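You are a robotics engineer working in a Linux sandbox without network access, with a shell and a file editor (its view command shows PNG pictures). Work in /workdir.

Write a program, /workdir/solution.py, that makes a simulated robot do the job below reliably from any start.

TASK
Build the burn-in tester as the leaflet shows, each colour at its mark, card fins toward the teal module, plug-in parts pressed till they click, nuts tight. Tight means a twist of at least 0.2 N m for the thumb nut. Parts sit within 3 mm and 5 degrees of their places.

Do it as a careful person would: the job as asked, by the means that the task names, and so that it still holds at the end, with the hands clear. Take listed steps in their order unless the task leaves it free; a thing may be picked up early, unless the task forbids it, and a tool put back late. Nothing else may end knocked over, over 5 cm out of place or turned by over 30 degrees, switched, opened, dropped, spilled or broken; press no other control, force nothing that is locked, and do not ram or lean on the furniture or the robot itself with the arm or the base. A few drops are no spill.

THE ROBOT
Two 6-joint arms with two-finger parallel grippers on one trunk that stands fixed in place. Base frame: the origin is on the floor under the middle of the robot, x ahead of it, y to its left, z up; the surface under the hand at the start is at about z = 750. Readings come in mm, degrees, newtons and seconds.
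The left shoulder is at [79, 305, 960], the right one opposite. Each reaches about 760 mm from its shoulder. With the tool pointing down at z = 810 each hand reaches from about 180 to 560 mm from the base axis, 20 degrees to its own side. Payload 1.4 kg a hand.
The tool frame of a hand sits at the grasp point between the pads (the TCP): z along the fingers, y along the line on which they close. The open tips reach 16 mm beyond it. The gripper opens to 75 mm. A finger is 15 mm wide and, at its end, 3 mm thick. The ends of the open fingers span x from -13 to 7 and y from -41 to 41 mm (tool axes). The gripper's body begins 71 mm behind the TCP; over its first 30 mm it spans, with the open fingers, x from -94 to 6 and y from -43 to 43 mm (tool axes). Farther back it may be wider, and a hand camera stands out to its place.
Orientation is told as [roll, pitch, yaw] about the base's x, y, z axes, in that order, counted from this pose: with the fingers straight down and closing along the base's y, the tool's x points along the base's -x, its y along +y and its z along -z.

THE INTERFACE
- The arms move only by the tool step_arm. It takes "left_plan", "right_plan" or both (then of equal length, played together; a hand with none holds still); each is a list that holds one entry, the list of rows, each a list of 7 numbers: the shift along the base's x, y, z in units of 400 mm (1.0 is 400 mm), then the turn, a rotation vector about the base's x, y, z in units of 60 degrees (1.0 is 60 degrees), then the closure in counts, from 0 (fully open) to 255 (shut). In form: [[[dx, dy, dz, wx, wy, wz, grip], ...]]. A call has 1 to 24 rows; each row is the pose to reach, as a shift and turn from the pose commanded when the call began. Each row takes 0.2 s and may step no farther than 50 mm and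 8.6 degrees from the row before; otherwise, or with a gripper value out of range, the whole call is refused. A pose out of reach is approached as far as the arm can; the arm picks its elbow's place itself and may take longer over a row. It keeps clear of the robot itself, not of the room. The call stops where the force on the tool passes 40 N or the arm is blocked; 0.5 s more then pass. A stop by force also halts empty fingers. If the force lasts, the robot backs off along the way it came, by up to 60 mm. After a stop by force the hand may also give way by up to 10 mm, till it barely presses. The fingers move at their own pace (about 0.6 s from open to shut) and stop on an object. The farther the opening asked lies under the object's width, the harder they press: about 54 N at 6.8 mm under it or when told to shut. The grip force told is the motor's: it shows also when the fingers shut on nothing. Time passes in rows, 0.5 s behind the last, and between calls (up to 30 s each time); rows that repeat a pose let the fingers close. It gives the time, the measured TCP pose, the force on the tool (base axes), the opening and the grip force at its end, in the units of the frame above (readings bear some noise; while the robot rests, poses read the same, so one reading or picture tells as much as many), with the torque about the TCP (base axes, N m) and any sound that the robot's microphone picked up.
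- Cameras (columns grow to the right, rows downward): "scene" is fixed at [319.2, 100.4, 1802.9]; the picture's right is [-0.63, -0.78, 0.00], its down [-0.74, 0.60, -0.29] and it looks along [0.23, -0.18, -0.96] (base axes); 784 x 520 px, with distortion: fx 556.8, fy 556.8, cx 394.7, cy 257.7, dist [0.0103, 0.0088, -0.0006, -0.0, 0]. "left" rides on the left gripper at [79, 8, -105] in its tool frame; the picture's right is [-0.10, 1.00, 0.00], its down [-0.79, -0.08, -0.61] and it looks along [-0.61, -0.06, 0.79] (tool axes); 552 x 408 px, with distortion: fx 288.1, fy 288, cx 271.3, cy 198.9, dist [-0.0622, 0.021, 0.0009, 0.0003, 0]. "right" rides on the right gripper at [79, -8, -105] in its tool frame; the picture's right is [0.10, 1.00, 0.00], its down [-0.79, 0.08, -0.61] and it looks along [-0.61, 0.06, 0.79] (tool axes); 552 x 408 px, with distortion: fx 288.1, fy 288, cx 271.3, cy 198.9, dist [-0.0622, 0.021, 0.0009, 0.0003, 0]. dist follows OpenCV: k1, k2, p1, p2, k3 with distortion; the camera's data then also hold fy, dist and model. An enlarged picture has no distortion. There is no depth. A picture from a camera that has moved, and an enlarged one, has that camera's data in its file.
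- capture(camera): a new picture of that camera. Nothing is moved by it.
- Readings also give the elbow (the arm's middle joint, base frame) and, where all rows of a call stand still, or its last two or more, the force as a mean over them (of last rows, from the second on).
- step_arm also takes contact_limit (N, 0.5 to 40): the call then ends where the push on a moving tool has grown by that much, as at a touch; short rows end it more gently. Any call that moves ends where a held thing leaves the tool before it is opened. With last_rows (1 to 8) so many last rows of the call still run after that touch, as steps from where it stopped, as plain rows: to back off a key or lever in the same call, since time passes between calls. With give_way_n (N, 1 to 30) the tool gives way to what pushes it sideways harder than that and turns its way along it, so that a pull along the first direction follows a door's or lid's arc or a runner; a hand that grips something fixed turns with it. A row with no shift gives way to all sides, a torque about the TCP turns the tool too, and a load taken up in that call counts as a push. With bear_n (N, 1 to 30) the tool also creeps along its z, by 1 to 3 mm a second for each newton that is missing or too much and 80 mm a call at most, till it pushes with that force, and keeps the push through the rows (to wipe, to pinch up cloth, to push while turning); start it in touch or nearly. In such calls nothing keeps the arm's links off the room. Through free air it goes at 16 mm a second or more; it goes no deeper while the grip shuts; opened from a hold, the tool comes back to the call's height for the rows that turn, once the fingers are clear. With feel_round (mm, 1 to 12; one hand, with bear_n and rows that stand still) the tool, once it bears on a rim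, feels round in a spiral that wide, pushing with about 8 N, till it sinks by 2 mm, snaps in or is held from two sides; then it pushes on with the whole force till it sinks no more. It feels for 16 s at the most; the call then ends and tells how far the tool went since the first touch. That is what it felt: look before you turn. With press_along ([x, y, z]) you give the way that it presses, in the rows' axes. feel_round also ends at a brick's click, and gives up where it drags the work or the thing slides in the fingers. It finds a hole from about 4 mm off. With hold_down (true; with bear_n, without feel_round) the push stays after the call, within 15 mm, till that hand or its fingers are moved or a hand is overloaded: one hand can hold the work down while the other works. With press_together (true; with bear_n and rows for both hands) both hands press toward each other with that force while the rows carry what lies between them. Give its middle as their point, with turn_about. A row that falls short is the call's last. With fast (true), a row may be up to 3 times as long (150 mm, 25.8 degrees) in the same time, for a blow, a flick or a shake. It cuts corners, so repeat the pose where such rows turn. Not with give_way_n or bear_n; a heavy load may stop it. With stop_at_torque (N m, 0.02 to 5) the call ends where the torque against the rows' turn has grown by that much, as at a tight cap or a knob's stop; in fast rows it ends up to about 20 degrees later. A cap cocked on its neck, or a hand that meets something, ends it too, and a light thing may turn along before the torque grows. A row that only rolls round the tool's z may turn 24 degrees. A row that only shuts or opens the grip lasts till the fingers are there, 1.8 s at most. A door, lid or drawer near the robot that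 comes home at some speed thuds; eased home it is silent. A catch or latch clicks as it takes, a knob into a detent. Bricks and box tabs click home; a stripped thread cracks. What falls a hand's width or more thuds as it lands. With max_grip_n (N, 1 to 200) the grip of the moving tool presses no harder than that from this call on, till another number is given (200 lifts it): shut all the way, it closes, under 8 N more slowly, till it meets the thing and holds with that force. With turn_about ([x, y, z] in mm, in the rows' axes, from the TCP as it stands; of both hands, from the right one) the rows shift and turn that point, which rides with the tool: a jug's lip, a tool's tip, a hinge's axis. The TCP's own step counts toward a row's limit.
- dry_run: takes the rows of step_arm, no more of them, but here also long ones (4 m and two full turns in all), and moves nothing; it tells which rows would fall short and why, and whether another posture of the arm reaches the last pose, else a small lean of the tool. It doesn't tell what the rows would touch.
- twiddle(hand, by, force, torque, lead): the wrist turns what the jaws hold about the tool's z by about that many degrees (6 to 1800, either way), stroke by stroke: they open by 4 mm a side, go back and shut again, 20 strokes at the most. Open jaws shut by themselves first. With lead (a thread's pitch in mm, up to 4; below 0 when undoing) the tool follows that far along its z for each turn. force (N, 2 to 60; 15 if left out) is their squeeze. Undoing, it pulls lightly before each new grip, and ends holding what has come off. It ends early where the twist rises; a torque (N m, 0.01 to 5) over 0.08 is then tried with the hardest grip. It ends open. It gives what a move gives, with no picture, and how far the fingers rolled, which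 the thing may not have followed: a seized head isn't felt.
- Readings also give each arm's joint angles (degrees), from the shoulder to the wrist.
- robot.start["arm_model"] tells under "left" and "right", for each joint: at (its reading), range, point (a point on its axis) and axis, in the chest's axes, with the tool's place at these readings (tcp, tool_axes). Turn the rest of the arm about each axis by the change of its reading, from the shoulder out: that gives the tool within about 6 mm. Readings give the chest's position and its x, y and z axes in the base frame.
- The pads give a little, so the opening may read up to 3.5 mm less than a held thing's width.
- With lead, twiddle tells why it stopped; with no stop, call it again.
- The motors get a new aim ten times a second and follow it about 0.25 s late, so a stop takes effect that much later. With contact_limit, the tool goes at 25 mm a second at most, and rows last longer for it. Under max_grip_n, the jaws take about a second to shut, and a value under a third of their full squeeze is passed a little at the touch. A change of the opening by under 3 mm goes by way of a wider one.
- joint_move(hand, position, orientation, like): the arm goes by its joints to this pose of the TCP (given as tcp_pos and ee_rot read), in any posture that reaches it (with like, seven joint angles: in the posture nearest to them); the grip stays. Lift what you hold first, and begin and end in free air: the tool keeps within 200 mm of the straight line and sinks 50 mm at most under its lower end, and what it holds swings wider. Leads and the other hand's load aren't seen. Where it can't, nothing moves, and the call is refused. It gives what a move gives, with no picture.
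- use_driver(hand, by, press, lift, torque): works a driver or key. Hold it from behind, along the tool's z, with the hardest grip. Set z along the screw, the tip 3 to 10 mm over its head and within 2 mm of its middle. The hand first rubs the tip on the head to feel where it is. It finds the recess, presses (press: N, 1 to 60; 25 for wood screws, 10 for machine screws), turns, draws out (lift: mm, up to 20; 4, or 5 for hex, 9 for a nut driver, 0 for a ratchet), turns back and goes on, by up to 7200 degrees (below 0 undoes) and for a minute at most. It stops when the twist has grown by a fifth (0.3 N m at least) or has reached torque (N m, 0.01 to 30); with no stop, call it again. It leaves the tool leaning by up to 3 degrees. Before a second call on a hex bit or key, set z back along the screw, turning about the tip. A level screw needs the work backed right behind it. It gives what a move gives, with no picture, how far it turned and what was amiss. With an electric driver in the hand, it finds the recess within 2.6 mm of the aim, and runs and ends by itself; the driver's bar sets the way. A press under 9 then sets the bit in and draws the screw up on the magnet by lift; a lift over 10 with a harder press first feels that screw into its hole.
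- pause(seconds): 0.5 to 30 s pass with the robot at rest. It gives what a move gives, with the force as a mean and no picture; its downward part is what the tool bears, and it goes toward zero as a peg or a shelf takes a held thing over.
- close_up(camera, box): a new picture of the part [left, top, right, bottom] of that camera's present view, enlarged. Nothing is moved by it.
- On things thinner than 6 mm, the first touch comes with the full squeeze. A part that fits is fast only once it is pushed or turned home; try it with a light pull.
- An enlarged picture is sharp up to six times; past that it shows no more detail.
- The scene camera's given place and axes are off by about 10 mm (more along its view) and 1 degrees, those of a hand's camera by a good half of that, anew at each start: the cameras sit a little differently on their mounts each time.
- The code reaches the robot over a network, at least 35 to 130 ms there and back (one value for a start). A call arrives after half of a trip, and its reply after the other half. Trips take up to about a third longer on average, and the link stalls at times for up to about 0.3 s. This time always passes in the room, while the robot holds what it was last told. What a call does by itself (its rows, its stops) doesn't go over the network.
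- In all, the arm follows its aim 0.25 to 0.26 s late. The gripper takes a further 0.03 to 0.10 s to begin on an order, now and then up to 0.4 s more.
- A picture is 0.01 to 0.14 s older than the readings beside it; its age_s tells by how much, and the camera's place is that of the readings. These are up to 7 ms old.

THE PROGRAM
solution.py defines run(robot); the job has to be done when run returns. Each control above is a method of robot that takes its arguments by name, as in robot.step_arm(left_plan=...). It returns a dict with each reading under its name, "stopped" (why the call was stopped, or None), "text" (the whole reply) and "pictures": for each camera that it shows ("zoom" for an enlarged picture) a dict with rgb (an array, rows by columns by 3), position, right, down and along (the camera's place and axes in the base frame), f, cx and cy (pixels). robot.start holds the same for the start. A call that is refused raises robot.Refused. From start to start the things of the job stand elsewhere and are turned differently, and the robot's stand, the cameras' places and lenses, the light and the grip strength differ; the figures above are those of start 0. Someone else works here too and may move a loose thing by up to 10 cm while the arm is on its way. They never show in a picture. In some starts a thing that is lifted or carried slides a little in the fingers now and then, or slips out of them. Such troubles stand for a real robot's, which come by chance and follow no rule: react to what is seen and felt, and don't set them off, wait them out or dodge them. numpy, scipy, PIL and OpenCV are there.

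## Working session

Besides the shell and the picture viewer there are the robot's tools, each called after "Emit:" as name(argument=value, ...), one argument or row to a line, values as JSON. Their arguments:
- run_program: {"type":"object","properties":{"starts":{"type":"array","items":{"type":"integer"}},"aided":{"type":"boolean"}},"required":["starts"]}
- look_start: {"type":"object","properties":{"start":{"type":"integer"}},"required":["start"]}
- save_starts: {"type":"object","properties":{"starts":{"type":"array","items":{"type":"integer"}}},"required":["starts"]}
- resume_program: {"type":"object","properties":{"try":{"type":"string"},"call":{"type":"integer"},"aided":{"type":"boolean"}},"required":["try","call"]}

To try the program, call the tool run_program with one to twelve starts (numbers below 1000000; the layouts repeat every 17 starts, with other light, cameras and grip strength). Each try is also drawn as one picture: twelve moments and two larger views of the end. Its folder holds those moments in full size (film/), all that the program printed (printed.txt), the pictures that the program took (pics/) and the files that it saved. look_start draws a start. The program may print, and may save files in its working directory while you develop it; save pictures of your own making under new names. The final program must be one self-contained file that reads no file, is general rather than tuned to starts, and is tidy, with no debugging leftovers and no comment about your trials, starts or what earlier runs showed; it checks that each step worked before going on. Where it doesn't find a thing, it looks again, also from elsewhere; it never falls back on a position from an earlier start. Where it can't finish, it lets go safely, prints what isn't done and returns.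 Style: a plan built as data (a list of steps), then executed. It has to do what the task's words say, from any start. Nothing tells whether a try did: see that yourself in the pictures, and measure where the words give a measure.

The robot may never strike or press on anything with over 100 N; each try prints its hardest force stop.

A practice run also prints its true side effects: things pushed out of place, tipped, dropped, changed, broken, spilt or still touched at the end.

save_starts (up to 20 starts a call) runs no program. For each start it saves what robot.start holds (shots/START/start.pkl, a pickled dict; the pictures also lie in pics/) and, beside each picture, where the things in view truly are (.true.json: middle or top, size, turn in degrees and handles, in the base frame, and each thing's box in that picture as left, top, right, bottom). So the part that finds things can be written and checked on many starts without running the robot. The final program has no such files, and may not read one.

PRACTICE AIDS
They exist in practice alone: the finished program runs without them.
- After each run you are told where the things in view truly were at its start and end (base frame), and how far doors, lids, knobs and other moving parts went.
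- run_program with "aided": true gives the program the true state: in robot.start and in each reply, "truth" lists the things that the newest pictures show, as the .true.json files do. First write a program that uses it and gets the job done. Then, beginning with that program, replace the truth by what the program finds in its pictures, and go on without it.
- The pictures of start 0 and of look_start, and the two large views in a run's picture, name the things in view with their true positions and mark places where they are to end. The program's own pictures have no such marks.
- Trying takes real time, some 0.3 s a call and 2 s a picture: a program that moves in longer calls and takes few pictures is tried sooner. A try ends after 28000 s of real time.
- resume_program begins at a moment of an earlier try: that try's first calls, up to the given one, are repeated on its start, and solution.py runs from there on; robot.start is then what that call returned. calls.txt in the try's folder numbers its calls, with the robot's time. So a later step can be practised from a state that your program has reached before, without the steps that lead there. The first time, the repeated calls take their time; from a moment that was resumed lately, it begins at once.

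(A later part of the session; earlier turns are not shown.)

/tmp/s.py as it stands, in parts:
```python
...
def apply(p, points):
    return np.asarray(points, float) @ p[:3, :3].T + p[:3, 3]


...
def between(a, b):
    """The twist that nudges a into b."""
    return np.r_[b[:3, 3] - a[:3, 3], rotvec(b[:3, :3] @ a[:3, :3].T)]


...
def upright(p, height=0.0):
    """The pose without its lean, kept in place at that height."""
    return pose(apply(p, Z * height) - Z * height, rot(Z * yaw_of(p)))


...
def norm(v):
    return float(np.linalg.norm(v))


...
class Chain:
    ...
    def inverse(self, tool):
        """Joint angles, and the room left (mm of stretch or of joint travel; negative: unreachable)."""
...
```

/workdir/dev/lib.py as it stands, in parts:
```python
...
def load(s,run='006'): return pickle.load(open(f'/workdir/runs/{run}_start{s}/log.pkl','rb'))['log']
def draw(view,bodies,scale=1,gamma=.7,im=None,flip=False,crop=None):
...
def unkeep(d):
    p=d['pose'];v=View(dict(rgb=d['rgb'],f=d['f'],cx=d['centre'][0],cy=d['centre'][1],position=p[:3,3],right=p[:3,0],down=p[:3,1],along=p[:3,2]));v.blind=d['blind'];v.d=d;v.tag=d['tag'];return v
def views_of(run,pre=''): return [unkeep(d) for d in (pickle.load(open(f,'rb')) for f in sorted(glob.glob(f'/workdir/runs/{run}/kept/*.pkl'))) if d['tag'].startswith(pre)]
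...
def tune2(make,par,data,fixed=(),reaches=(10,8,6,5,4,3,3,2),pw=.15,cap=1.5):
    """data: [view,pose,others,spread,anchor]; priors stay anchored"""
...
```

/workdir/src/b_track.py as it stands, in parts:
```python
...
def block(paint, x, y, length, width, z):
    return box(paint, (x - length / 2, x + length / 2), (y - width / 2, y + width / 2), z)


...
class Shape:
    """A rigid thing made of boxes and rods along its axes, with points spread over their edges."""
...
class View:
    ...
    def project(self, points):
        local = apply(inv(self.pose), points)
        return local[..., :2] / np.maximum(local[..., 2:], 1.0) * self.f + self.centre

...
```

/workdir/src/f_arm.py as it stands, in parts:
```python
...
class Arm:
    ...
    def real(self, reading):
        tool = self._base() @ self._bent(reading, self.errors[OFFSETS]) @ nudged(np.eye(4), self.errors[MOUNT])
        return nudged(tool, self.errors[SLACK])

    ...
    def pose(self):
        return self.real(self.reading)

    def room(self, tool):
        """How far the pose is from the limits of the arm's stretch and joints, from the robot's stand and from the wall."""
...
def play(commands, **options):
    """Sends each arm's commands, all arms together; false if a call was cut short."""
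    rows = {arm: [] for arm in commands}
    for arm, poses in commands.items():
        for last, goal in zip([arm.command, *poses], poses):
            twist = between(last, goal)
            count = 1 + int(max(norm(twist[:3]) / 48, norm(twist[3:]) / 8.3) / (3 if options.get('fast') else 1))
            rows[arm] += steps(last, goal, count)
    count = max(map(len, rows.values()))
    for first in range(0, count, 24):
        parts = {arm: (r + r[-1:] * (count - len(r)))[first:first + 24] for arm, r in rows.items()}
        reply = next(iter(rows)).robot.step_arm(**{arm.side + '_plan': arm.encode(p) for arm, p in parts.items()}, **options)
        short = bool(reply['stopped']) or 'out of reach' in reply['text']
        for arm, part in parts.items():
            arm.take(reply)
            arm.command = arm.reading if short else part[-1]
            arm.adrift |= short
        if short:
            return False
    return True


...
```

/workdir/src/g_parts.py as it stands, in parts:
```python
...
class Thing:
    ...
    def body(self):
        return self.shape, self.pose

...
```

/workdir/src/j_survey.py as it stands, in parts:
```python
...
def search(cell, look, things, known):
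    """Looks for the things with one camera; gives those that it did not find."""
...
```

View /workdir/pics/m.png

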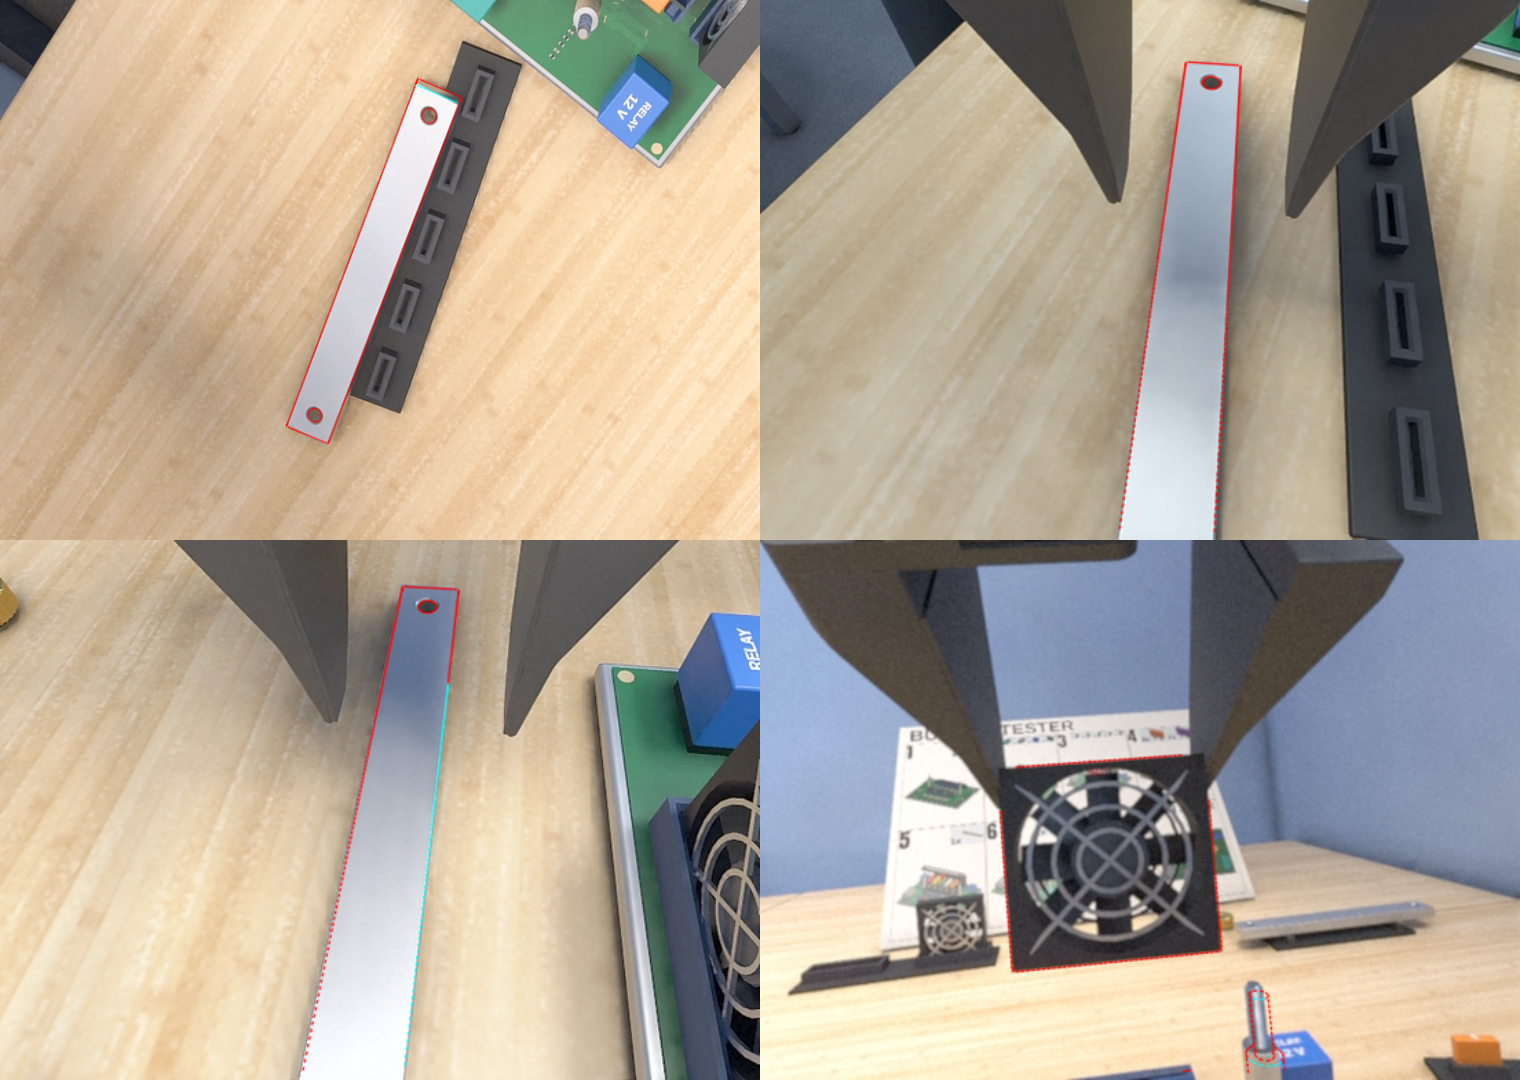

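```bash
cd /workdir; for s in 27 35; do echo "=== $s"; grep -v "miss \|locate " runs/030_start$s/log.txt | grep -B9 -A12 "TROUBLE tighten" | cut -c1-150; done; sed -n '643,651p' runs/030_start35/trace.txt | cut -c1-250 | sed 's/step_arm//; s/T\[[^]]*\]//'; cat > /tmp/t.py <<'E'
from h import *
c=pickle.load(open('/workdir/runs/030_start35/ck_21.pkl','rb'));a=c.arms['right'];print(a.errors[6:12],a.chain.kink)
for p,r in(([573.5,-84.4,829.6],[4.4,3.4,-93.3]),([578.7,-83.4,779.6],[3.4,3.3,-93]),([593.5,-78.8,802.8],[6.6,4.8,-93.2])):
    rd=pose(p,Rotation.from_euler('xyz',r,degrees=True).as_matrix()@DOWN);print(a.chain.inverse(rd),a.room(a.real(rd)))
E
dev/py /tmp/t.py
```

```text
=== 27
1989  settled [0.0 0.0 0.0] [-0.3 -0.0 12.9 0.1 0.0 -0.3]
1993  on [-0.5 -1.9 9.4 -0.8 -0.1 -0.2]
2017  turned 4.22 1.00 23.90
2020  hops 0
2023  RESULT [] [412.9 -22.2 845.6]
2023 #### STEP 24 tighten nut 1 of 2
2023 CHECKPOINT 24 700
2027 right chassis 0.80 362 [-0.4 -0.9 0.1 -0.3 0.1 0.1] 1.38
2035  stroke 0 [13.6 -4.6 65.3 1.3 3.7 -29.3] 0.00 None
2035 TROUBLE tighten nut 1 of 2 the fingers missed the nut
2038   resync [-4.1 -1.4 -7.1 -0.3 0.4 0.2]
2072 right chassis 0.76 320 [-0.5 1.1 -0.6 0.1 0.1 0.2] 2.27
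2088  stroke 0 [1.4 -0.2 -0.9 -0.5 0.2 0.3] 23.80 None
2103  stroke 1 [3.1 -2.9 -1.1 -1.0 -0.2 -0.2] 23.60 None
2117  stroke 2 [2.1 -1.7 0.7 -0.4 -0.3 -0.0] 23.80 None
2130  stroke 3 [1.4 -0.6 0.1 -0.6 0.1 0.2] 23.80 None
2144  stroke 4 [2.3 -1.5 0.4 -0.5 -0.2 -0.1] 23.80 None
2160  stroke 5 [1.8 -1.1 1.2 -0.5 -0.3 -0.1] 24.20 None
2176  stroke 6 [2.0 -0.9 1.0 -0.5 -0.3 0.1] 25.10 None
2202  stroke 7 [2.7 -2.0 0.0 -0.3 -0.3 -0.0] 24.70 None
2234  stroke 8 [2.6 -1.7 1.1 -0.6 -0.3 0.1] 23.60 None
2264  stroke 9 [4.3 -4.2 -0.5 -0.9 -0.6 -0.1] 23.30 None
=== 35
1886   twist 0.38 [0.1 -0.2 0.2] [-3.1 -1.2 -0.5] 23.00
1889   twist -0.72 [0.1 -0.2 0.3] [-5.6 -1.6 0.1] 23.00
1892   twist -1.83 [0.0 -0.1 0.3] [-3.2 -0.8 -0.4] 23.00
1895   twist -2.72 [-0.0 -0.1 0.3] [6.7 5.3 1.1] 23.00
1898   twist -3.24 [0.0 -0.2 0.3] [-4.1 -1.5 -0.2] 23.00
1902   twist -3.94 [0.1 -0.2 0.3] [-0.4 0.7 0.9] 23.00
1905   twist -4.75 [0.1 -0.2 0.3] [-1.6 0.8 0.6] 23.00
1912   eased -5.45 [0.0 -0.1 0.1] [-3.7 -0.2 -0.2] 22.90 
1919  stroke 12 [-1.9 -2.3 12.5 2.7 1.1 -167.2] 12.70 stopped in row 1 (right hand): the held thing left the tool; the commanded pose is now the measu
1919 TROUBLE tighten nut 2 of 2 the fingers missed the nut
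1923   resync [1.4 4.2 -12.4 -0.8 1.6 -0.0]
1957 right chassis 0.83 406 [0.5 0.4 -0.4 -0.0 0.0 0.1] 0.85
1965  stroke 0 [0.3 0.2 -0.1 -0.6 0.4 -171.0] 24.40 stopped in row 3 (right hand): the torque grew by the amount asked; the commanded pose is now the 
1967   twist 121.59 [0.1 -0.1 0.1] [1.0 1.0 1.7] 24.00
1970   twist 121.09 [-0.2 0.2 0.3] [1.1 0.5 -0.7] 24.00
1972   twist 120.89 [-0.2 0.3 0.3] [1.6 1.4 0.4] 24.00
1975   twist 120.68 [-0.2 0.3 0.3] [2.6 2.0 1.2] 24.00
1978   twist 119.98 [-0.2 0.4 0.3] [6.0 6.0 2.1] 24.00
1981   twist 119.28 [-0.2 0.3 0.4] [-0.4 0.1 -0.1] 24.10
1984   twist 118.87 [-0.3 0.3 0.4] [0.9 0.6 0.1] 24.10
1987   eased 118.96 [-0.1 0.2 -0.0] [5.0 4.4 -0.1] 24.10 
1990   resync [2.4 4.7 -11.8 -0.7 1.5 0.1]
643  {'right_plan': '2 rows to [0.6, -0.3, 0.0, -0.0, 0.0, -0.9, 255.0]'} -> t996.1 [425.8, -89.7, 861.1] [5.2, -4.9, -6.5] F[6.7, 5.3, 1.1]  g23.0/49.2 
644  {'right_plan': '2 rows to [0.5, -0.3, 0.0, -0.0, 0.0, -0.8, 255.0]'} -> t997.2 [425.7, -89.7, 860.5] [5.0, -4.6, -7.0] F[-4.1, -1.5, -0.2]  g23.0/49.2 
645  {'right_plan': '2 rows to [0.5, -0.3, 0.0, -0.0, 0.0, -0.8, 255.0]'} -> t998.2 [425.9, -89.6, 860.7] [5.1, -4.6, -7.7] F[-0.4, 0.7, 0.9]  g23.0/49.8 
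646  {'right_plan': '2 rows to [0.6, -0.3, 0.0, -0.0, 0.0, -0.9, 255.0]'} -> t999.2 [426.0, -89.8, 860.6] [5.0, -4.4, -8.5] F[-1.6, 0.8, 0.6]  g23.0/50.0 
647  {'right_plan': '2 rows to [0.7, -0.4, 0.0, -0.0, 0.0, -0.9, 255.0]'} -> t1000.2 [426.2, -89.9, 860.8] [5.0, -4.4, -9.2] F[-0.5, 1.0, 1.5]  g22.9/49.4 
648  {'right_plan': '2 rows to [-1.5, 0.8, -0.0, 0.0, -0.0, 2.2, 255.0]'} -> t1001.2 [425.9, -89.7, 860.5] [5.0, -4.3, -9.2] F[-3.7, -0.2, -0.2]  g22.9/49.7 
649  {'right_plan': '8 rows to [-17.7, -1.4, 10.6, -10.5, -10.3, 130.9, 136.0]', 'fast': True} -> t1003.6 [413.6, -94.8, 870.1] [-5.9, -2.9, 121.6] F[1.1, 1.1, -0.5]  g34.9/0.0 
650  {'right_plan': '24 rows to [9.9, -0.2, 0.5, 11.1, 12.7, -147.0, 255.0]', 'fast': False, 'max_grip_n': 18, 'stop_at_torque': 0.17} -> t1005.5 [414.3, -94.2, 871.7] [-6.3, -2.9, 122.0] F[-5.4, -4.2, -0.4]  g12.7/0.1 stopp
651  {'left_plan': '3 rows to [-0.1, 0.2, 0.0, 0.0, 0.0, 0.0, 191.4]'} -> t1006.7 [202.3, 405.0, 960.8] [-0.1, -1.4, 12.2] F[-0.5, 0.0, 0.5]  g19.1/0.0 
[-0.77  0.54  0.48  4.06  1.77 -4.42] 13.750005162391817
(array([ 18.1 ,  67.89,  34.33,  72.44,  88.45, 111.61]), np.float64(8.299106377243675)) 8.689022880543462
(array([ 17.93,  74.53,  32.39,  68.73,  88.14, 111.1 ]), np.float64(6.808293139912109)) 7.162236304192675
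(array([ 17.86,  74.87,  27.06,  70.19,  87.92, 111.48]), np.float64(3.474837002966524)) 3.7294660600113048
```

```bash
cd /workdir; grep -n "TROUBLE tighten" -B14 runs/030_start27/log.txt | cut -c1-150 | tail -12; sed -n '701,708p' runs/030_start27/trace.txt | cut -c1-420 | sed 's/step_arm//; s/T\[[^]]*\]//'; echo; grep "stroke\|twist\|eased" runs/030_start35/log.txt | head -42 | cut -c1-110 | tail -34; grep -c "twist" runs/030*/log.txt
```

```text
825-1989   miss right [0.3 0.0 0.5 -0.1 0.0 0.3] [3.8 1.1 6.9 -0.3 0.6 -0.3]
826-1989  settled [0.0 0.0 0.0] [-0.3 -0.0 12.9 0.1 0.0 -0.3]
827-1993  on [-0.5 -1.9 9.4 -0.8 -0.1 -0.2]
828-2017  turned 4.22 1.00 23.90
829-2020  hops 0
830-2023   miss right [-1.6 0.9 -1.4 0.5 -1.4 -0.0] [3.9 1.1 7.2 -0.4 0.6 -0.1]
831-2023  RESULT [] [412.9 -22.2 845.6]
832-2023 #### STEP 24 tighten nut 1 of 2
833-2023 CHECKPOINT 24 700
834-2027 right chassis 0.80 362 [-0.4 -0.9 0.1 -0.3 0.1 0.1] 1.38
835-2035  stroke 0 [13.6 -4.6 65.3 1.3 3.7 -29.3] 0.00 None
836:2035 TROUBLE tighten nut 1 of 2 the fingers missed the nut
701  {'right_plan': '24 rows to [-5.4, -0.4, -15.4, 4.5, 2.9, 156.9, 136.0]'} -> t1087.5 [413.1, -23.3, 922.7] [-4.6, 1.2, -50.9] F[-6.4, -4.6, -1.7]  g34.9/0.1 right hand out of reach, approached as far as the arm can: row 1 (row 1: joint 4 at its end (1 is at the shoulder); short by 2.0 mm and 4.0 degrees)
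702 capture {'camera': 'right'} -> 
703  {'right_plan': '24 rows to [-2.0, 1.6, -36.8, -5.9, -5.7, -167.3, 136.0]'} -> t1089.9 [416.0, -23.7, 917.8] [-4.0, -0.1, -85.1] F[3.1, 1.4, 0.0]  g34.9/0.1 right hand out of reach, approached as far as the arm can: row 6 (row 6: joint 6 at its end (1 is at the shoulder); short by 3.0 mm and 7.0 degrees)
704  {'right_plan': '22 rows to [-5.7, 1.8, -51.0, -5.1, -4.5, -140.1, 136.0]'} -> t1090.7 [416.2, -23.9, 918.3] [-4.0, 0.1, -85.4] F[3.7, 1.7, 0.3]  g34.9/0.0 right hand out of reach, approached as far as the arm can: row 1 (row 1: joint 6 at its end (1 is at the shoulder); short by 7.0 mm and 7.0 degrees)
705  {'right_plan': '20 rows to [-5.4, 2.5, -53.2, -5.1, -4.3, -139.8, 136.0]'} -> t1091.5 [416.5, -24.5, 918.3] [-4.0, 0.1, -85.4] F[1.9, 1.8, -0.4]  g34.9/0.1 right hand out of reach, approached as far as the arm can: row 1 (row 1: joint 6 at its end (1 is at the shoulder); short by 6.0 mm and 7.0 degrees)
706  {'right_plan': '21 rows to [-6.2, 2.6, -51.5, -5.2, -4.3, -139.8, 136.0]'} -> t1092.3 [416.9, -24.9, 919.0] [-4.0, 0.3, -85.6] F[1.2, 1.2, -0.3]  g34.9/0.0 right hand out of reach, approached as far as the arm can: row 1 (row 1: joint 6 at its end (1 is at the shoulder); short by 6.0 mm and 7.0 degrees)
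707  {'right_plan': '20 rows to [-6.1, 3.5, -53.9, -5.2, -4.0, -139.6, 136.0]'} -> t1093.1 [417.6, -25.7, 919.1] [-4.0, 0.3, -85.8] F[1.5, 1.1, 0.0]  g34.9/0.0 right hand out of reach, approached as far as the arm can: row 1 (row 1: joint 6 at its end (1 is at the shoulder); short by 6.0 mm and 7.0 degrees)
708  {'right_plan': '21 rows to [-7.3, 3.8, -52.3, -5.3, -4.0, -139.4, 136.0]'} -> t1093.9 [418.2, -26.0, 920.1] [-4.0, 0.5, -86.1] F[4.0, 3.1, 0.4]  g34.9/0.1 right hand out of reach, approached as far as the arm can: row 1 (row 1: joint 6 at its end (1 is at the shoulder); short by 6.0 mm and 7.0 degrees)

1767  stroke 8 [0.3 -2.2 1.8 0.2 -2.3 -0.2] 23.50 None
1805  stroke 9 [0.2 -1.7 2.3 0.3 -2.3 -0.4] 23.50 None
1840  stroke 10 [0.5 -2.7 1.7 0.2 -2.2 -0.3] 23.50 None
1868  stroke 11 [2.3 -1.0 1.9 -0.2 -2.8 72.2] 23.40 stopped in row 21 (right hand): the torque grew by the amo
1871   twist 4.79 [-0.3 0.1 0.0] [-0.3 0.3 -0.1] 23.00
1874   twist 4.19 [0.0 -0.1 0.2] [-5.3 -2.7 0.3] 23.00
1877   twist 3.29 [0.2 -0.1 0.3] [0.9 -0.5 0.9] 23.00
1879   twist 2.69 [0.1 -0.1 0.2] [-3.1 -1.5 0.5] 23.00
1882   twist 1.49 [0.2 -0.1 0.2] [-2.1 -1.9 -0.8] 23.00
1886   twist 0.38 [0.1 -0.2 0.2] [-3.1 -1.2 -0.5] 23.00
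1889   twist -0.72 [0.1 -0.2 0.3] [-5.6 -1.6 0.1] 23.00
1892   twist -1.83 [0.0 -0.1 0.3] [-3.2 -0.8 -0.4] 23.00
1895   twist -2.72 [-0.0 -0.1 0.3] [6.7 5.3 1.1] 23.00
1898   twist -3.24 [0.0 -0.2 0.3] [-4.1 -1.5 -0.2] 23.00
1902   twist -3.94 [0.1 -0.2 0.3] [-0.4 0.7 0.9] 23.00
1905   twist -4.75 [0.1 -0.2 0.3] [-1.6 0.8 0.6] 23.00
1912   eased -5.45 [0.0 -0.1 0.1] [-3.7 -0.2 -0.2] 22.90 
1919  stroke 12 [-1.9 -2.3 12.5 2.7 1.1 -167.2] 12.70 stopped in row 1 (right hand): the held thing left the t
1965  stroke 0 [0.3 0.2 -0.1 -0.6 0.4 -171.0] 24.40 stopped in row 3 (right hand): the torque grew by the amou
1967   twist 121.59 [0.1 -0.1 0.1] [1.0 1.0 1.7] 24.00
1970   twist 121.09 [-0.2 0.2 0.3] [1.1 0.5 -0.7] 24.00
1972   twist 120.89 [-0.2 0.3 0.3] [1.6 1.4 0.4] 24.00
1975   twist 120.68 [-0.2 0.3 0.3] [2.6 2.0 1.2] 24.00
1978   twist 119.98 [-0.2 0.4 0.3] [6.0 6.0 2.1] 24.00
1981   twist 119.28 [-0.2 0.3 0.4] [-0.4 0.1 -0.1] 24.10
1984   twist 118.87 [-0.3 0.3 0.4] [0.9 0.6 0.1] 24.10
1987   eased 118.96 [-0.1 0.2 -0.0] [5.0 4.4 -0.1] 24.10 
2112  stroke 0 [-6.6 -7.2 -1.6 -1.6 0.8 -0.4] 23.60 None
2129  stroke 1 [-2.9 -3.3 -0.6 -0.9 0.2 -0.1] 23.80 None
2148  stroke 2 [-1.3 -0.9 -0.9 -1.1 0.0 0.0] 23.80 None
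2161  stroke 3 [-2.8 -3.5 -1.4 -1.1 0.0 -0.6] 23.80 None
2174  stroke 4 [-2.4 -2.6 0.0 -0.8 -0.2 -0.1] 23.80 None
2187  stroke 5 [-1.8 -1.8 0.1 -0.8 0.1 0.1] 23.80 None
2202  stroke 6 [-1.8 -2.0 -0.5 -0.6 0.3 0.1] 23.80 None
runs/030_start24/log.txt:15
runs/030_start25/log.txt:21
runs/030_start26/log.txt:27
runs/030_start27/log.txt:20
runs/030_start28/log.txt:33
runs/030_start29/log.txt:10
runs/030_start30/log.txt:33
runs/030_start31/log.txt:19
runs/030_start32/log.txt:22
runs/030_start33/log.txt:31
runs/030_start35/log.txt:31
runs/030_start37/log.txt:17
```

```bash
cd /workdir; cat > /tmp/t.py <<'E'
import re,glob,numpy as np
np.set_printoptions(precision=1,suppress=True,linewidth=200)
for f in sorted(glob.glob('/workdir/runs/030*/log.txt')):
    step=0;B={'left':{},'right':{}};M=[];R=[]
    for l in open(f):
        m=re.search(r'STEP (\d+)',l)
        if m: step=int(m[1])
        m=re.search(r'miss (\w+) \[(.*)\] \[(.*)\]',l)
        if m: B[m[1]].setdefault(step,[]).append(np.array(m[3].split(),float));M.append(np.array(m[2].split(),float))
        m=re.search(r'resync \[(.*)\]',l)
        if m: R.append((step,np.array(m[1].split(),float)[:3].round().astype(int).tolist()))
    print(f[23:25],'rms',np.sqrt(np.mean(np.square(M),0)),'| R',*[np.median(B['right'][k],0)[:3] for k in(0,5,15,19,22) if k in B['right']],'L',*[np.median(B['left'][k],0)[:3] for k in(0,10,14) if k in B['left']]);print('      ',R)
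E
python /tmp/t.py; cat > dev/stats.py <<'E'
import re,glob,sys,collections,numpy as np
T=collections.Counter();H=collections.Counter();S=[]
for f in sorted(sum([glob.glob(f'/workdir/runs/{a}*/log.txt') for a in sys.argv[1:]],[])):
    for l in open(f):
        m=re.search(r"RESULT \[\{'name': '(.*?)'.*?'tilt': (\d+)",l)
        if m: T[m[1].split()[-1],int(m[2])]+=1
        m=re.search(r'hops (\d+)',l)
        if m: H[int(m[1])]+=1
        m=re.search(r'SEATED (.*) ([\d.]+) \[(.*)\]',l)
        if m: S.append((m[1].split()[-1],float(m[2]),*map(float,m[3].split())))
print(sorted(T.items()));print(sorted(H.items()))
for k in sorted({s[0] for s in S}):
    a=np.array([s[1:] for s in S if s[0]==k]);print(k,len(a),'share min %.2f'%a[:,0].min(),'max abs',np.abs(a[:,1:]).max(0),'rms',np.sqrt((a[:,1:]**2).mean(0)).round(1))
E
python dev/stats.py 030
```

```text
24 rms [1.  1.  1.3 0.2 0.2 0.2] | R [ 0.8 -0.2 -0.1] [-0.6  0.6  0.2] [-0.2 -0.7  0.5] [-0.1  0.2  0.5] [-0.6 -0.6  0.7] L [ 0.8 -0.1  1.1] [ 0.7 -1.1  1.6] [ 0.5 -0.4  0.7]
       [(14, [0, 1, 1]), (22, [0, 2, -1]), (24, [0, 0, 1])]
25 rms [1.1 1.  1.5 0.2 0.2 0.2] | R [0.  0.1 0. ] [1.4 0.3 1.1] [ 1.  -0.9  0.2] [1.1 0.1 0.2] [ 1.2 -0.7  0.2] L [0.8 0.5 0. ] [0.6 0.1 2.1] [1.5 0.4 1.7]
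       [(22, [-2, 1, 0]), (24, [-4, 0, 0]), (24, [-1, 1, -4])]
26 rms [1.2 1.  1.5 0.2 0.3 0.2] | R [ 0.4 -0.1  0.4] [0.  0.7 1.1] [0.9 0.2 1.3] [1.6 1.3 1.4] [1.  0.9 1.6] L [1.4 0.  0. ] [ 1.1 -0.2  2.4] [ 0.6 -0.3  2. ]
       [(22, [1, 0, -2]), (24, [-2, -2, -3]), (24, [2, -1, -2])]
27 rms [1.4 1.3 1.6 0.2 0.3 0.2] | R [ 0.  -0.2  0.2] [0.7 1.9 2.1] [3.  2.  5.8] [3.1 2.2 4.8] [2.  3.4 5.1] L [0.4 0.  0. ] [-1.5  0.   1.1] [-1.9 -0.3  2.1]
       [(5, [0, 0, -1]), (22, [-2, 0, -5]), (24, [-4, -1, -7]), (24, [-4, -3, -7])]
28 rms [1.1 1.  1.6 0.2 0.2 0.2] | R [ 0.  -0.9 -0.1] [0.8 0.5 1.1] [ 0.9 -0.6  1.1] [ 1.1 -0.1  1.2] [-1.1  2.3  1.4] L [ 0.4 -0.5  0. ] [0.9 0.1 1.2] [0.  0.2 1.6]
       [(20, [3, 0, -1]), (22, [2, 3, 0]), (24, [-1, 0, -1])]
29 rms [1.  0.9 1.4 0.2 0.2 0.2] | R [-0.1 -0.1  0.2] [1.8 0.6 1.4] [ 0.5 -0.2  0.6] [ 1.6 -0.6  0.3] [ 1.  -1.6 -0.3] L [0.3 0.  0.4] [ 1.1 -0.1  1.9] [0.3 0.1 0.7]
       [(22, [-1, 2, -1]), (24, [-1, -1, -1]), (24, [-1, 2, 0])]
30 rms [1.1 1.  1.6 0.2 0.2 0.2] | R [0.  0.2 0.1] [0.6 0.5 1.6] [0.9 0.  1.1] [-0.3  0.8  1.1] [ 0.8 -1.4  1.5] L [ 0.5 -0.6  0. ] [ 0.5 -0.6  2. ] [ 0.1 -0.1  1.9]
       [(22, [0, 1, -2]), (24, [-2, 2, -1])]
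31 rms [1.2 0.9 1.6 0.2 0.3 0.2] | R [0.4 0.7 0.4] [0.3 0.6 1.5] [1.4 0.6 0.3] [ 1.4 -0.2  0.8] [0.8 0.2 1.1] L [ 0.1 -0.2  0. ] [ 0.9 -0.9  1.6] [-0.1 -0.5  0.9]
       [(22, [-2, 1, -2]), (24, [2, 3, -4])]
32 rms [1.1 1.  1.5 0.2 0.2 0.2] | R [-0.1  0.   0. ] [1.4 1.1 2.2] [0.3 0.  0.8] [ 0.9 -0.2  1. ] [ 0.2 -1.5  1.4] L [0.9 0.  0. ] [ 1.3 -0.2  1.1] [1.2 0.2 0.8]
       [(22, [1, 1, -2]), (24, [17, 13, -2]), (24, [-1, 0, -5])]
33 rms [1.1 1.  1.7 0.2 0.3 0.2] | R [0.  0.1 0. ] [1.4 0.6 0.3] [1.1 0.  0.2] [ 0.7  0.2 -0.2] [ 0.3  0.1 -0.7] L [0.7 0.  0.7] [ 1.5 -1.2  0.9] [ 1.1 -0.4  0.8]
       [(22, [1, 2, 1]), (24, [1, 0, -3])]
35 rms [1.3 1.  1.6 0.3 0.4 0.2] | R [0.  0.1 0. ] [1.  1.1 2.1] [ 0.  -0.3  1.1] [-0.3 -0.5  0.9] [-2.5 -4.2 11.5] L [0.4 0.1 0. ] [ 1.  -0.6  1.6] [ 0.6 -0.9  1.4]
       [(20, [3, 3, -21]), (20, [4, 6, -19]), (22, [1, 4, -12]), (22, [2, 5, -12]), (24, [1, 1, -1])]
37 rms [1.2 1.  1.7 0.2 0.3 0.2] | R [ 0.2 -0.5  0. ] [ 0.6 -0.1  0.6] [-0.1  1.4  1.4] [-0.9  1.2  0.5] [-0.5  1.6  1. ] L [ 0.3 -0.2  0.4] [1.3 0.2 3.6] [1.6 0.2 3.3]
       [(8, [3, -2, 5]), (22, [0, 0, -1]), (24, [-2, -1, -1]), (24, [0, 0, -5])]
[(('bar', 0), 9), (('bar', 1), 2), (('card', 0), 27), (('card', 1), 31), (('card', 2), 2), (('cartridge', 0), 13), (('cartridge', 1), 9), (('cartridge', 2), 1), (('fuse', 0), 38), (('fuse', 1), 12), (('module', 0), 13), (('module', 1), 11), (('relay', 0), 3), (('relay', 1), 5), (('relay', 2), 12), (('relay', 3), 2), (('relay', 8), 2)]
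[(0, 200), (1, 15), (2, 6), (3, 3), (8, 1), (10, 1)]
bar 11 share min 0.96 max abs [0.8 1.2 2.4 1.7 1.1 0.3] rms [0.5 0.6 1.4 1.2 0.6 0.1]
card 60 share min 0.78 max abs [0.4 0.7 1.6 2.3 1.5 0.8] rms [0.1 0.3 0.5 0.6 0.6 0.3]
fan 23 share min 0.95 max abs [0.5 1.5 0.9 1.3 1.3 0.6] rms [0.2 0.3 0.3 0.5 0.5 0.3]
fuse 60 share min 0.70 max abs [1.2 0.6 6.5 4.1 2.4 1. ] rms [0.8 0.1 1.  0.6 1.3 0.5]
module 24 share min 0.90 max abs [1.  0.5 1.1 1.8 3.2 0.7] rms [0.2 0.1 0.5 0.7 1.4 0.3]
nut 24 share min 0.78 max abs [1.1 0.9 1.3 3.6 4.3 0.4] rms [0.7 0.5 0.7 1.7 2.4 0.2]
relay 24 share min 0.82 max abs [0.8 0.2 2.4 0.8 6.4 1.4] rms [0.6 0.1 1.  0.3 3.2 0.5]
```

```bash
cd /workdir; grep -n "relay', .*'tilt': [38]" runs/030*/log.txt | cut -c1-40; for f in $(grep -l "relay', .*'tilt': 8" runs/030*/log.txt); do echo $f; grep -v "miss \|locate " $f | grep -B19 "relay', .*'tilt': 8" | cut -c1-130; done; grep "hops [3-9]\|hops 1[0-9]" runs/030*/log.txt; grep "SEATED relay" runs/030*/log.txt | cut -c15-90 | awk '{printf "%s %s | ", $5,$10}'
```

```text
runs/030_start27/log.txt:186: 486  RESUL
runs/030_start27/log.txt:220: 543  RESUL
runs/030_start32/log.txt:171: 431  RESUL
runs/030_start32/log.txt:217: 535  RESUL
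runs/030_start32/log.txt
 375 CHECKPOINT 6 119
 375 ==  relay right 28 12 0.00
 382 inspect relay right 1.00 105 [5.7 2.1 -1.2 -0.1 0.2 -0.4]
 385  at [-1.4 0.4 -0.9 -0.1 0.2 0.1] [-4.1 0.5 0.9]
 391  gripped [-0.4 0.4 -1.0 -0.0 -0.1 0.1] 27.10
 394  lifted 27.10
 400  in hand 1.00 84 [-0.9 0.1 1.3 -0.3 -0.5 0.5]
 401 right chassis 0.90 578 [1.2 -1.5 -0.3 0.0 0.1 0.0] 2.63
 407  in hand 0.63 48 [0.1 0.2 0.7 -0.8 2.0 0.6]
 408   loose 1.00 58 [-0.9 0.1 -1.8 -0.3 -8.6 0.8]
 408 right chassis 0.76 245 [0.1 0.1 -0.6 -0.3 0.2 -0.0] 4.21
 413  settled [0.0 0.0 0.0] [0.1 -0.3 8.6 0.0 0.1 0.1]
 415  down [2.1 0.0 3.2 -0.2 -0.3 0.1] [-1.8 -1.7 2.7] 2
 417  press [1.4 0.0 0.6 -0.5 -0.3 0.1] [2.3 0.1 8.8] 0
 420  press [0.7 -0.7 -1.5 -0.5 -0.0 0.1] [-4.7 -1.1 13.7] 0
 422  press [1.2 -0.9 -2.6 -0.5 -0.3 0.0] [5.2 0.6 18.8] 1
 425  hops 0
 431 right chassis 0.89 374 [-0.3 0.5 0.5 -0.0 0.1 0.0] 0.82
 431  SEATED relay 1.00 [0.7 -0.1 2.4 -0.5 3.9 -0.3]
 431  RESULT [{'name': 'plug-in relay', 'centre': [466.0, -192.0, 781.0], 'yaw': -92.0, 'tilt': 8, 'foot_top_z': [763.0, 799.0]}] 
--
 469  set down [-1.2 0.2 3.1 0.1 -0.1 0.1] [0.4 1.8 3.0] 27.00
 473 ==  relay left 28 12 0.00
 486 inspect relay left 1.00 105 [-0.8 0.7 -2.7 0.4 0.4 -0.7]
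 489  at [-0.6 0.9 -0.7 0.1 -0.1 0.0] [3.9 -2.3 -0.4]
 490  gripped [-0.6 1.0 -0.7 -0.0 0.3 -0.2] 27.10
 493  lifted 27.10
 499  in hand 1.00 81 [-1.5 -0.1 0.7 -0.0 -0.7 0.3]
 499 left chassis 0.91 579 [0.6 0.1 -1.8 0.2 0.0 -0.4] 5.88
 508  in hand 0.68 54 [-0.7 0.5 0.2 -0.2 1.8 0.2]
 509   loose 1.00 63 [-1.7 0.2 -2.4 -0.0 -9.4 0.3]
 510 left chassis 0.73 252 [-0.3 -0.1 -0.4 0.4 0.2 -0.0] 4.56
 516  settled [0.0 0.0 0.0] [-0.1 -0.3 7.0 0.1 0.2 -0.1]
 518  down [0.5 0.2 5.4 0.2 -0.2 -0.1] [4.5 -2.5 2.9] 0
 521  press [1.8 0.6 0.6 0.5 -0.6 -0.0] [1.5 -1.0 7.2] 0
 523  press [2.6 1.7 -0.2 0.5 -0.6 0.1] [6.1 -2.9 11.8] 0
 526  press [1.6 1.1 -1.4 0.5 -0.5 0.1] [4.9 -2.9 17.9] 1
 529  hops 0
 535 left chassis 0.88 378 [-0.8 -0.8 -0.2 0.2 0.2 -0.0] 2.47
 535  SEATED relay 0.94 [0.6 -0.2 2.0 0.8 6.4 -0.7]
 535  RESULT [{'name': 'plug-in relay', 'centre': [474.0, 20.0, 781.0], 'yaw': -92.0, 'tilt': 8, 'foot_top_z': [763.0, 800.0]}] [4
runs/030_start26/log.txt:1656  hops 8
runs/030_start29/log.txt:1227  hops 3
runs/030_start29/log.txt:1644  hops 10
runs/030_start29/log.txt:1775  hops 3
runs/030_start32/log.txt:2091  hops 3
0.94 -2.7 | 1.00 -3.3 | 0.93 -1.1 | 0.99 -2.2 | 0.88 -1.4 | 1.00 -3.4 | 0.84 -3.5 | 0.99 -4.3 | 0.99 -3.6 | 0.94 -2.5 | 0.98 0.1 | 0.99 -3.2 | 0.85 -3.0 | 1.00 -2.4 | 0.82 -2.9 | 0.95 -3.7 | 1.00 3.9 | 0.94 6.4 | 0.88 -2.4 | 0.99 -3.1 | 0.92 -1.3 | 0.99 -3.2 | 0.98 -3.4 | 1.00 -3.3 | 
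```

```bash
cd /workdir; cat > /tmp/t.py <<'E'
from h import *
def crop(v,body,s=2.0,m=12):
    px=v.project(apply(body[1],body[0].corners));lo=np.maximum(px.min(0)-m,0);hi=px.max(0)+m
    s=min(500/(hi-lo).max(),8);a=draw(v,[body]+list(v.d['bodies'][1:]),s,flip=True,crop=(*lo,*hi));o=np.zeros((510,390,3),np.uint8);a=a[:510,:390];o[:a.shape[0],:a.shape[1]]=a;return o
ims=[]
for run in('030_start32','030_start25'):
    V=[v for v in views_of(run) if v.tag in('inspect relay','held relay','seated relay')][:4]
    ims.append(np.hstack([crop(v,v.d['bodies'][0]) for v in V]))
cv2.imwrite('/workdir/pics/m.png',np.vstack(ims))
E
dev/py /tmp/t.py
```

```text
(no output)
```

View /workdir/pics/m.png

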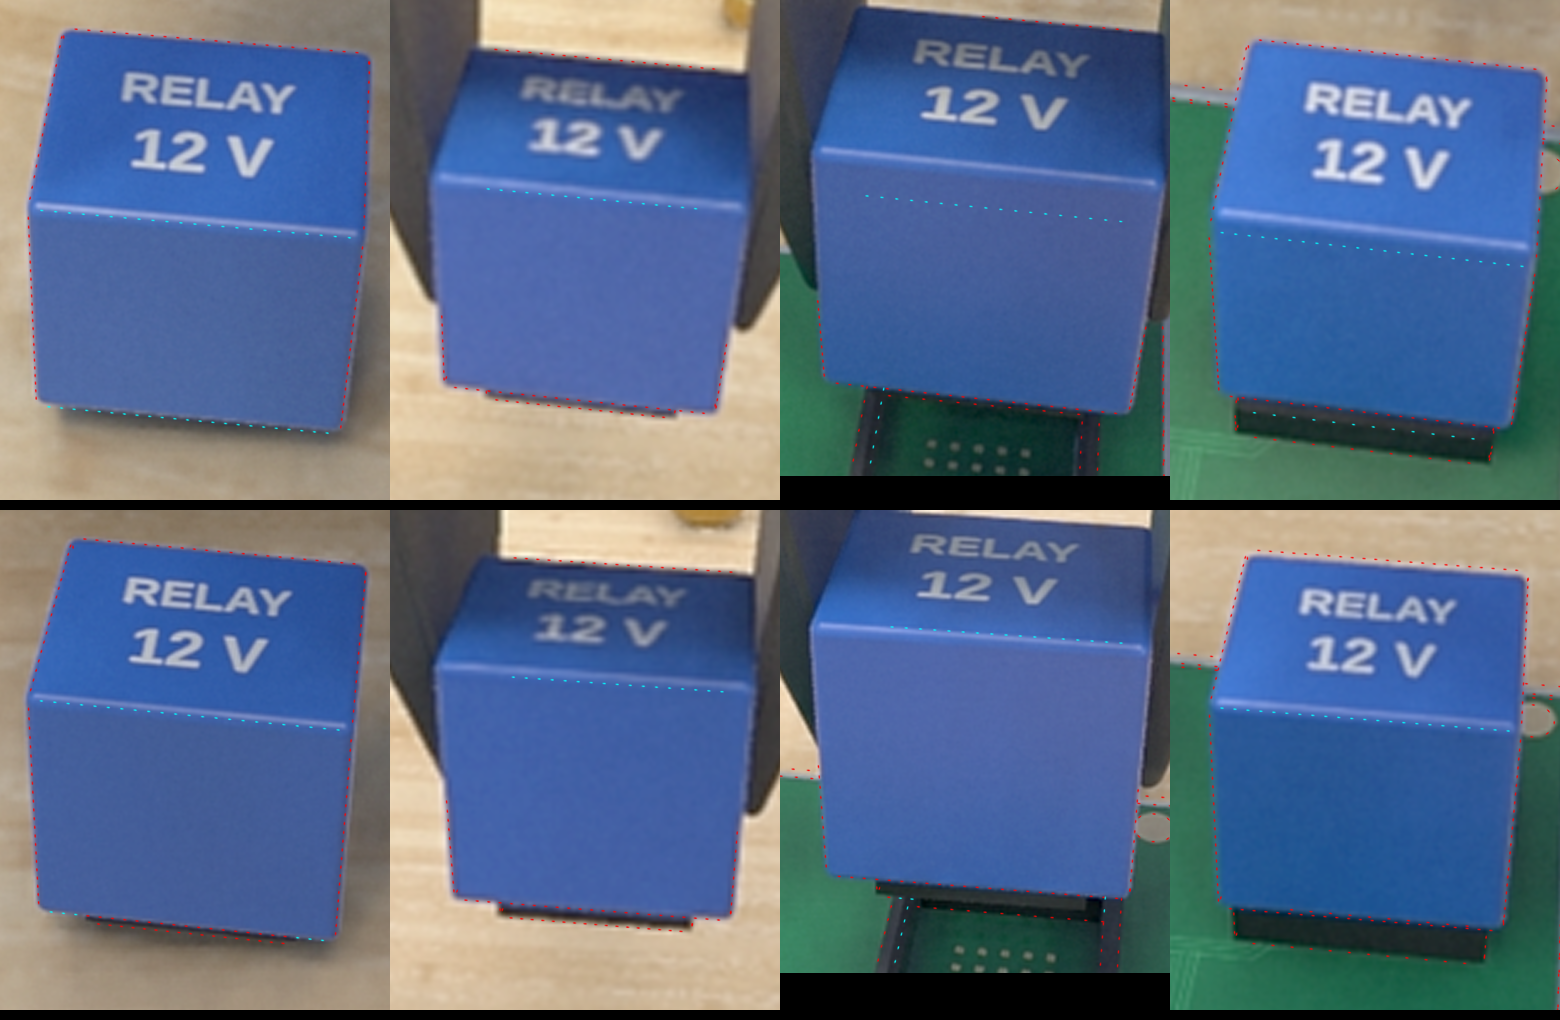

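```bash
cd /workdir; cat > /tmp/t.py <<'E'
from h import *
runs=sorted(os.path.basename(r) for r in glob.glob('/workdir/runs/030*'))
def data(kind):
    D=[]
    for r in runs:
        for f in sorted(glob.glob(f'/workdir/runs/{r}/kept/*.pkl')):
            d=pickle.load(open(f,'rb'))
            if d['tag'].startswith('inspect') and kind in d['tag']:
                p=upright(d['bodies'][0][1],15)
                if norm(between(d['guess'],p)[:3])<12: D.append([unkeep(d),p,d['others'],np.array([3,3,2,.25,.25,2]),p])
    return D
k=sys.argv[1]
if k=='relay':
    mk=lambda p:Shape([block('blue',0,0,p['a'],p['b'],(p['z0'],p['z1'])),block('black',0,0,p['c'],20.2,(0,5.5))],1.2)
    tune2(mk,dict(a=21,b=27.9,z0=5.5,z1=33.5,c=14.2),data(k),fixed=('b',),reaches=(4,3,3,2,2))
else:
    mk=lambda p:Shape([block('grey',0,0,p['a'],p['b'],(p['z0'],p['z1'])),block('black',0,0,p['c'],20,(0,5.5))],1.5)
    tune2(mk,dict(a=52,b=29.9,z0=5.5,z1=25.5,c=40),data('grey mod'),fixed=('b',),reaches=(4,3,3,2,2))
E
dev/py /tmp/t.py relay & dev/py /tmp/t.py module; wait; grep -h "size" runs/../shots/0/pics/*scene.true.json 2>/dev/null | head -3; python - <<'E'
import json,glob
for f in glob.glob('/workdir/shots/0/**/*scene*.true.json',recursive=True)[:1]:
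    d=json.load(open(f));d=d if isinstance(d,list) else d.get('things',d)
    for t in d[:9]: print({k:v for k,v in t.items() if k!='box'})
E
```

```text
rms [0.18 0.28 0.15 0.21 0.17 0.22 0.18 0.19 0.13 0.24 0.18 0.22]
{'a': 52.33, 'b': 29.9, 'z0': 6.13, 'z1': 25.52, 'c': 40.0}
rms [0.25 0.23 0.22 0.21 0.23 0.38 0.26 0.22 0.26 0.2  0.2  0.28 0.22 0.18 0.29 0.44 0.34 0.26 0.21 0.32 0.41 0.21 0.43 0.21 0.24 0.24 0.4  0.28]
{'a': 20.65, 'b': 27.9, 'z0': 5.21, 'z1': 32.95, 'c': 13.89}
{"time_s": 0.0, "things": [{"name": "retaining bar", "centre": [696.0, -336.0, 766.0], "size": [180.0, 22.0, 9.0], "yaw": -83.0, "tilt": 0, "foot_top_z": [762.0, 771.0], "box": [416, 114, 483, 177]}, {"name": "fan cartridge", "centre": [590.0, 283.0, 784.0], "size": [60.0, 15.0, 60.0], "yaw": -56.0, "tilt": 0, "foot_top_z": [754.0, 814.0], "box": [212, 354, 241, 392]}, {"name": "fan cartridge", "centre": [643.0, 203.0, 784.0], "size": [60.0, 15.0, 60.0], "yaw": -56.0, "tilt": 0, "foot_top_z": [754.0, 814.0], "box": [234, 304, 261, 342]}, {"name": "plug-in relay", "centre": [554.0, -280.0, 767.0], "size": [28.0, 21.0, 34.0], "yaw": -127.0, "tilt": 0, "foot_top_z": [750.0, 783.0], "box": [467, 202, 483, 217]}, {"name": "plug-in relay", "centre": [562.0, -387.0, 767.0], "size": [28.0, 21.0, 34.0], "yaw": -125.0, "tilt": 0, "foot_top_z": [750.0, 783.0], "box": [504, 168, 521, 184]}, {"name": "power module", "centre": [614.0, -304.0, 763.0], "size": [30.0, 52.0, 26.0], "yaw": -98.0, "tilt": 0, "foot_top_z": [750.0, 775.0], "box": [451, 167, 478, 198]}, {"name": "network module", "centre": [619.0, -240.0, 763.0], "size": [30.0, 52.0, 26.0], "yaw": -76.0, "tilt": 0, "foot_top_z": [750.0, 775.0], "box": [424, 185, 454, 213]}, {"name": "red computer card", "centre": [474.0, 170.0, 786.0], "size": [13.0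, 66.0, 64.0], "yaw": -90.0, "tilt": 3, "foot_top_z": [754.0, 818.0], "box": [304, 369, 328, 402]}, {"name": "yellow computer card", "centre": [473.0, 106.0, 786.0], "size": [13.0, 66.0, 64.0], "yaw": -90.0, "tilt": 3, "foot_top_z": [754.0, 818.0], "box": [333, 346, 357, 379]}, {"name": "green computer card", "centre": [474.0, 234.0, 786.0], "size": [13.0, 66.0, 64.0], "yaw": -90.0, "tilt": 3, "foot_top_z": [754.0, 818.0], "box": [273, 392, 300, 424]}, {"name": "white computer card", "centre": [473.0, 138.0, 786.0], "size": [13.0, 66.0, 64.0], "yaw": -90.0, "tilt": 3, "foot_top_z": [754.0, 818.0], "box": [318, 358, 343, 390]}, {"name": "orange computer card", "centre": [474.0, 202.0, 786.0], "size": [13.0, 66.0, 64.0], "yaw": -90.0, "tilt": 3, "foot_top_z": [754.0, 818.0], "box": [289, 380, 314, 413]}, {"name": "purple blade fuse", "centre": [479.0, -288.0, 764.0], "size": [19.0, 5.0, 19.0], "yaw": -109.0, "tilt": 0, "foot_top_z": [754.0, 773.0], "box": [498, 232, 509, 238]}, {"name": "orange blade fuse", "centre": [491.0, -254.0, 764.0], "size": [19.0, 5.0, 19.0], "yaw": -109.0, "tilt": 0, "foot_top_z": [754.0, 773.0], "box": [481, 237, 491, 245]}, {"name": "orange blade fuse", "centre": [467.0, -322.0, 764.0], "size": [19.0, 5.0, 19.0], "yaw": -109.0, "tilt": 0, "foot_top_z": [754.0, 773.0], "box": [514, 226, 525, 232]}, {"name": "purple blade fuse", "centre": [444.0, -391.0, 764.0], "size": [19.0, 5.0, 19.0], "yaw": -109.0, "tilt": 0, "foot_top_z": [754.0, 773.0], "box": [548, 214, 559, 221]}]}
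{'name': 'retaining bar', 'centre': [696.0, -336.0, 766.0], 'size': [180.0, 22.0, 9.0], 'yaw': -83.0, 'tilt': 0, 'foot_top_z': [762.0, 771.0]}
{'name': 'fan cartridge', 'centre': [590.0, 283.0, 784.0], 'size': [60.0, 15.0, 60.0], 'yaw': -56.0, 'tilt': 0, 'foot_top_z': [754.0, 814.0]}
{'name': 'fan cartridge', 'centre': [643.0, 203.0, 784.0], 'size': [60.0, 15.0, 60.0], 'yaw': -56.0, 'tilt': 0, 'foot_top_z': [754.0, 814.0]}
{'name': 'plug-in relay', 'centre': [554.0, -280.0, 767.0], 'size': [28.0, 21.0, 34.0], 'yaw': -127.0, 'tilt': 0, 'foot_top_z': [750.0, 783.0]}
{'name': 'plug-in relay', 'centre': [562.0, -387.0, 767.0], 'size': [28.0, 21.0, 34.0], 'yaw': -125.0, 'tilt': 0, 'foot_top_z': [750.0, 783.0]}
{'name': 'power module', 'centre': [614.0, -304.0, 763.0], 'size': [30.0, 52.0, 26.0], 'yaw': -98.0, 'tilt': 0, 'foot_top_z': [750.0, 775.0]}
{'name': 'network module', 'centre': [619.0, -240.0, 763.0], 'size': [30.0, 52.0, 26.0], 'yaw': -76.0, 'tilt': 0, 'foot_top_z': [750.0, 775.0]}
{'name': 'red computer card', 'centre': [474.0, 170.0, 786.0], 'size': [13.0, 66.0, 64.0], 'yaw': -90.0, 'tilt': 3, 'foot_top_z': [754.0, 818.0]}
{'name': 'yellow computer card', 'centre': [473.0, 106.0, 786.0], 'size': [13.0, 66.0, 64.0], 'yaw': -90.0, 'tilt': 3, 'foot_top_z': [754.0, 818.0]}
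```

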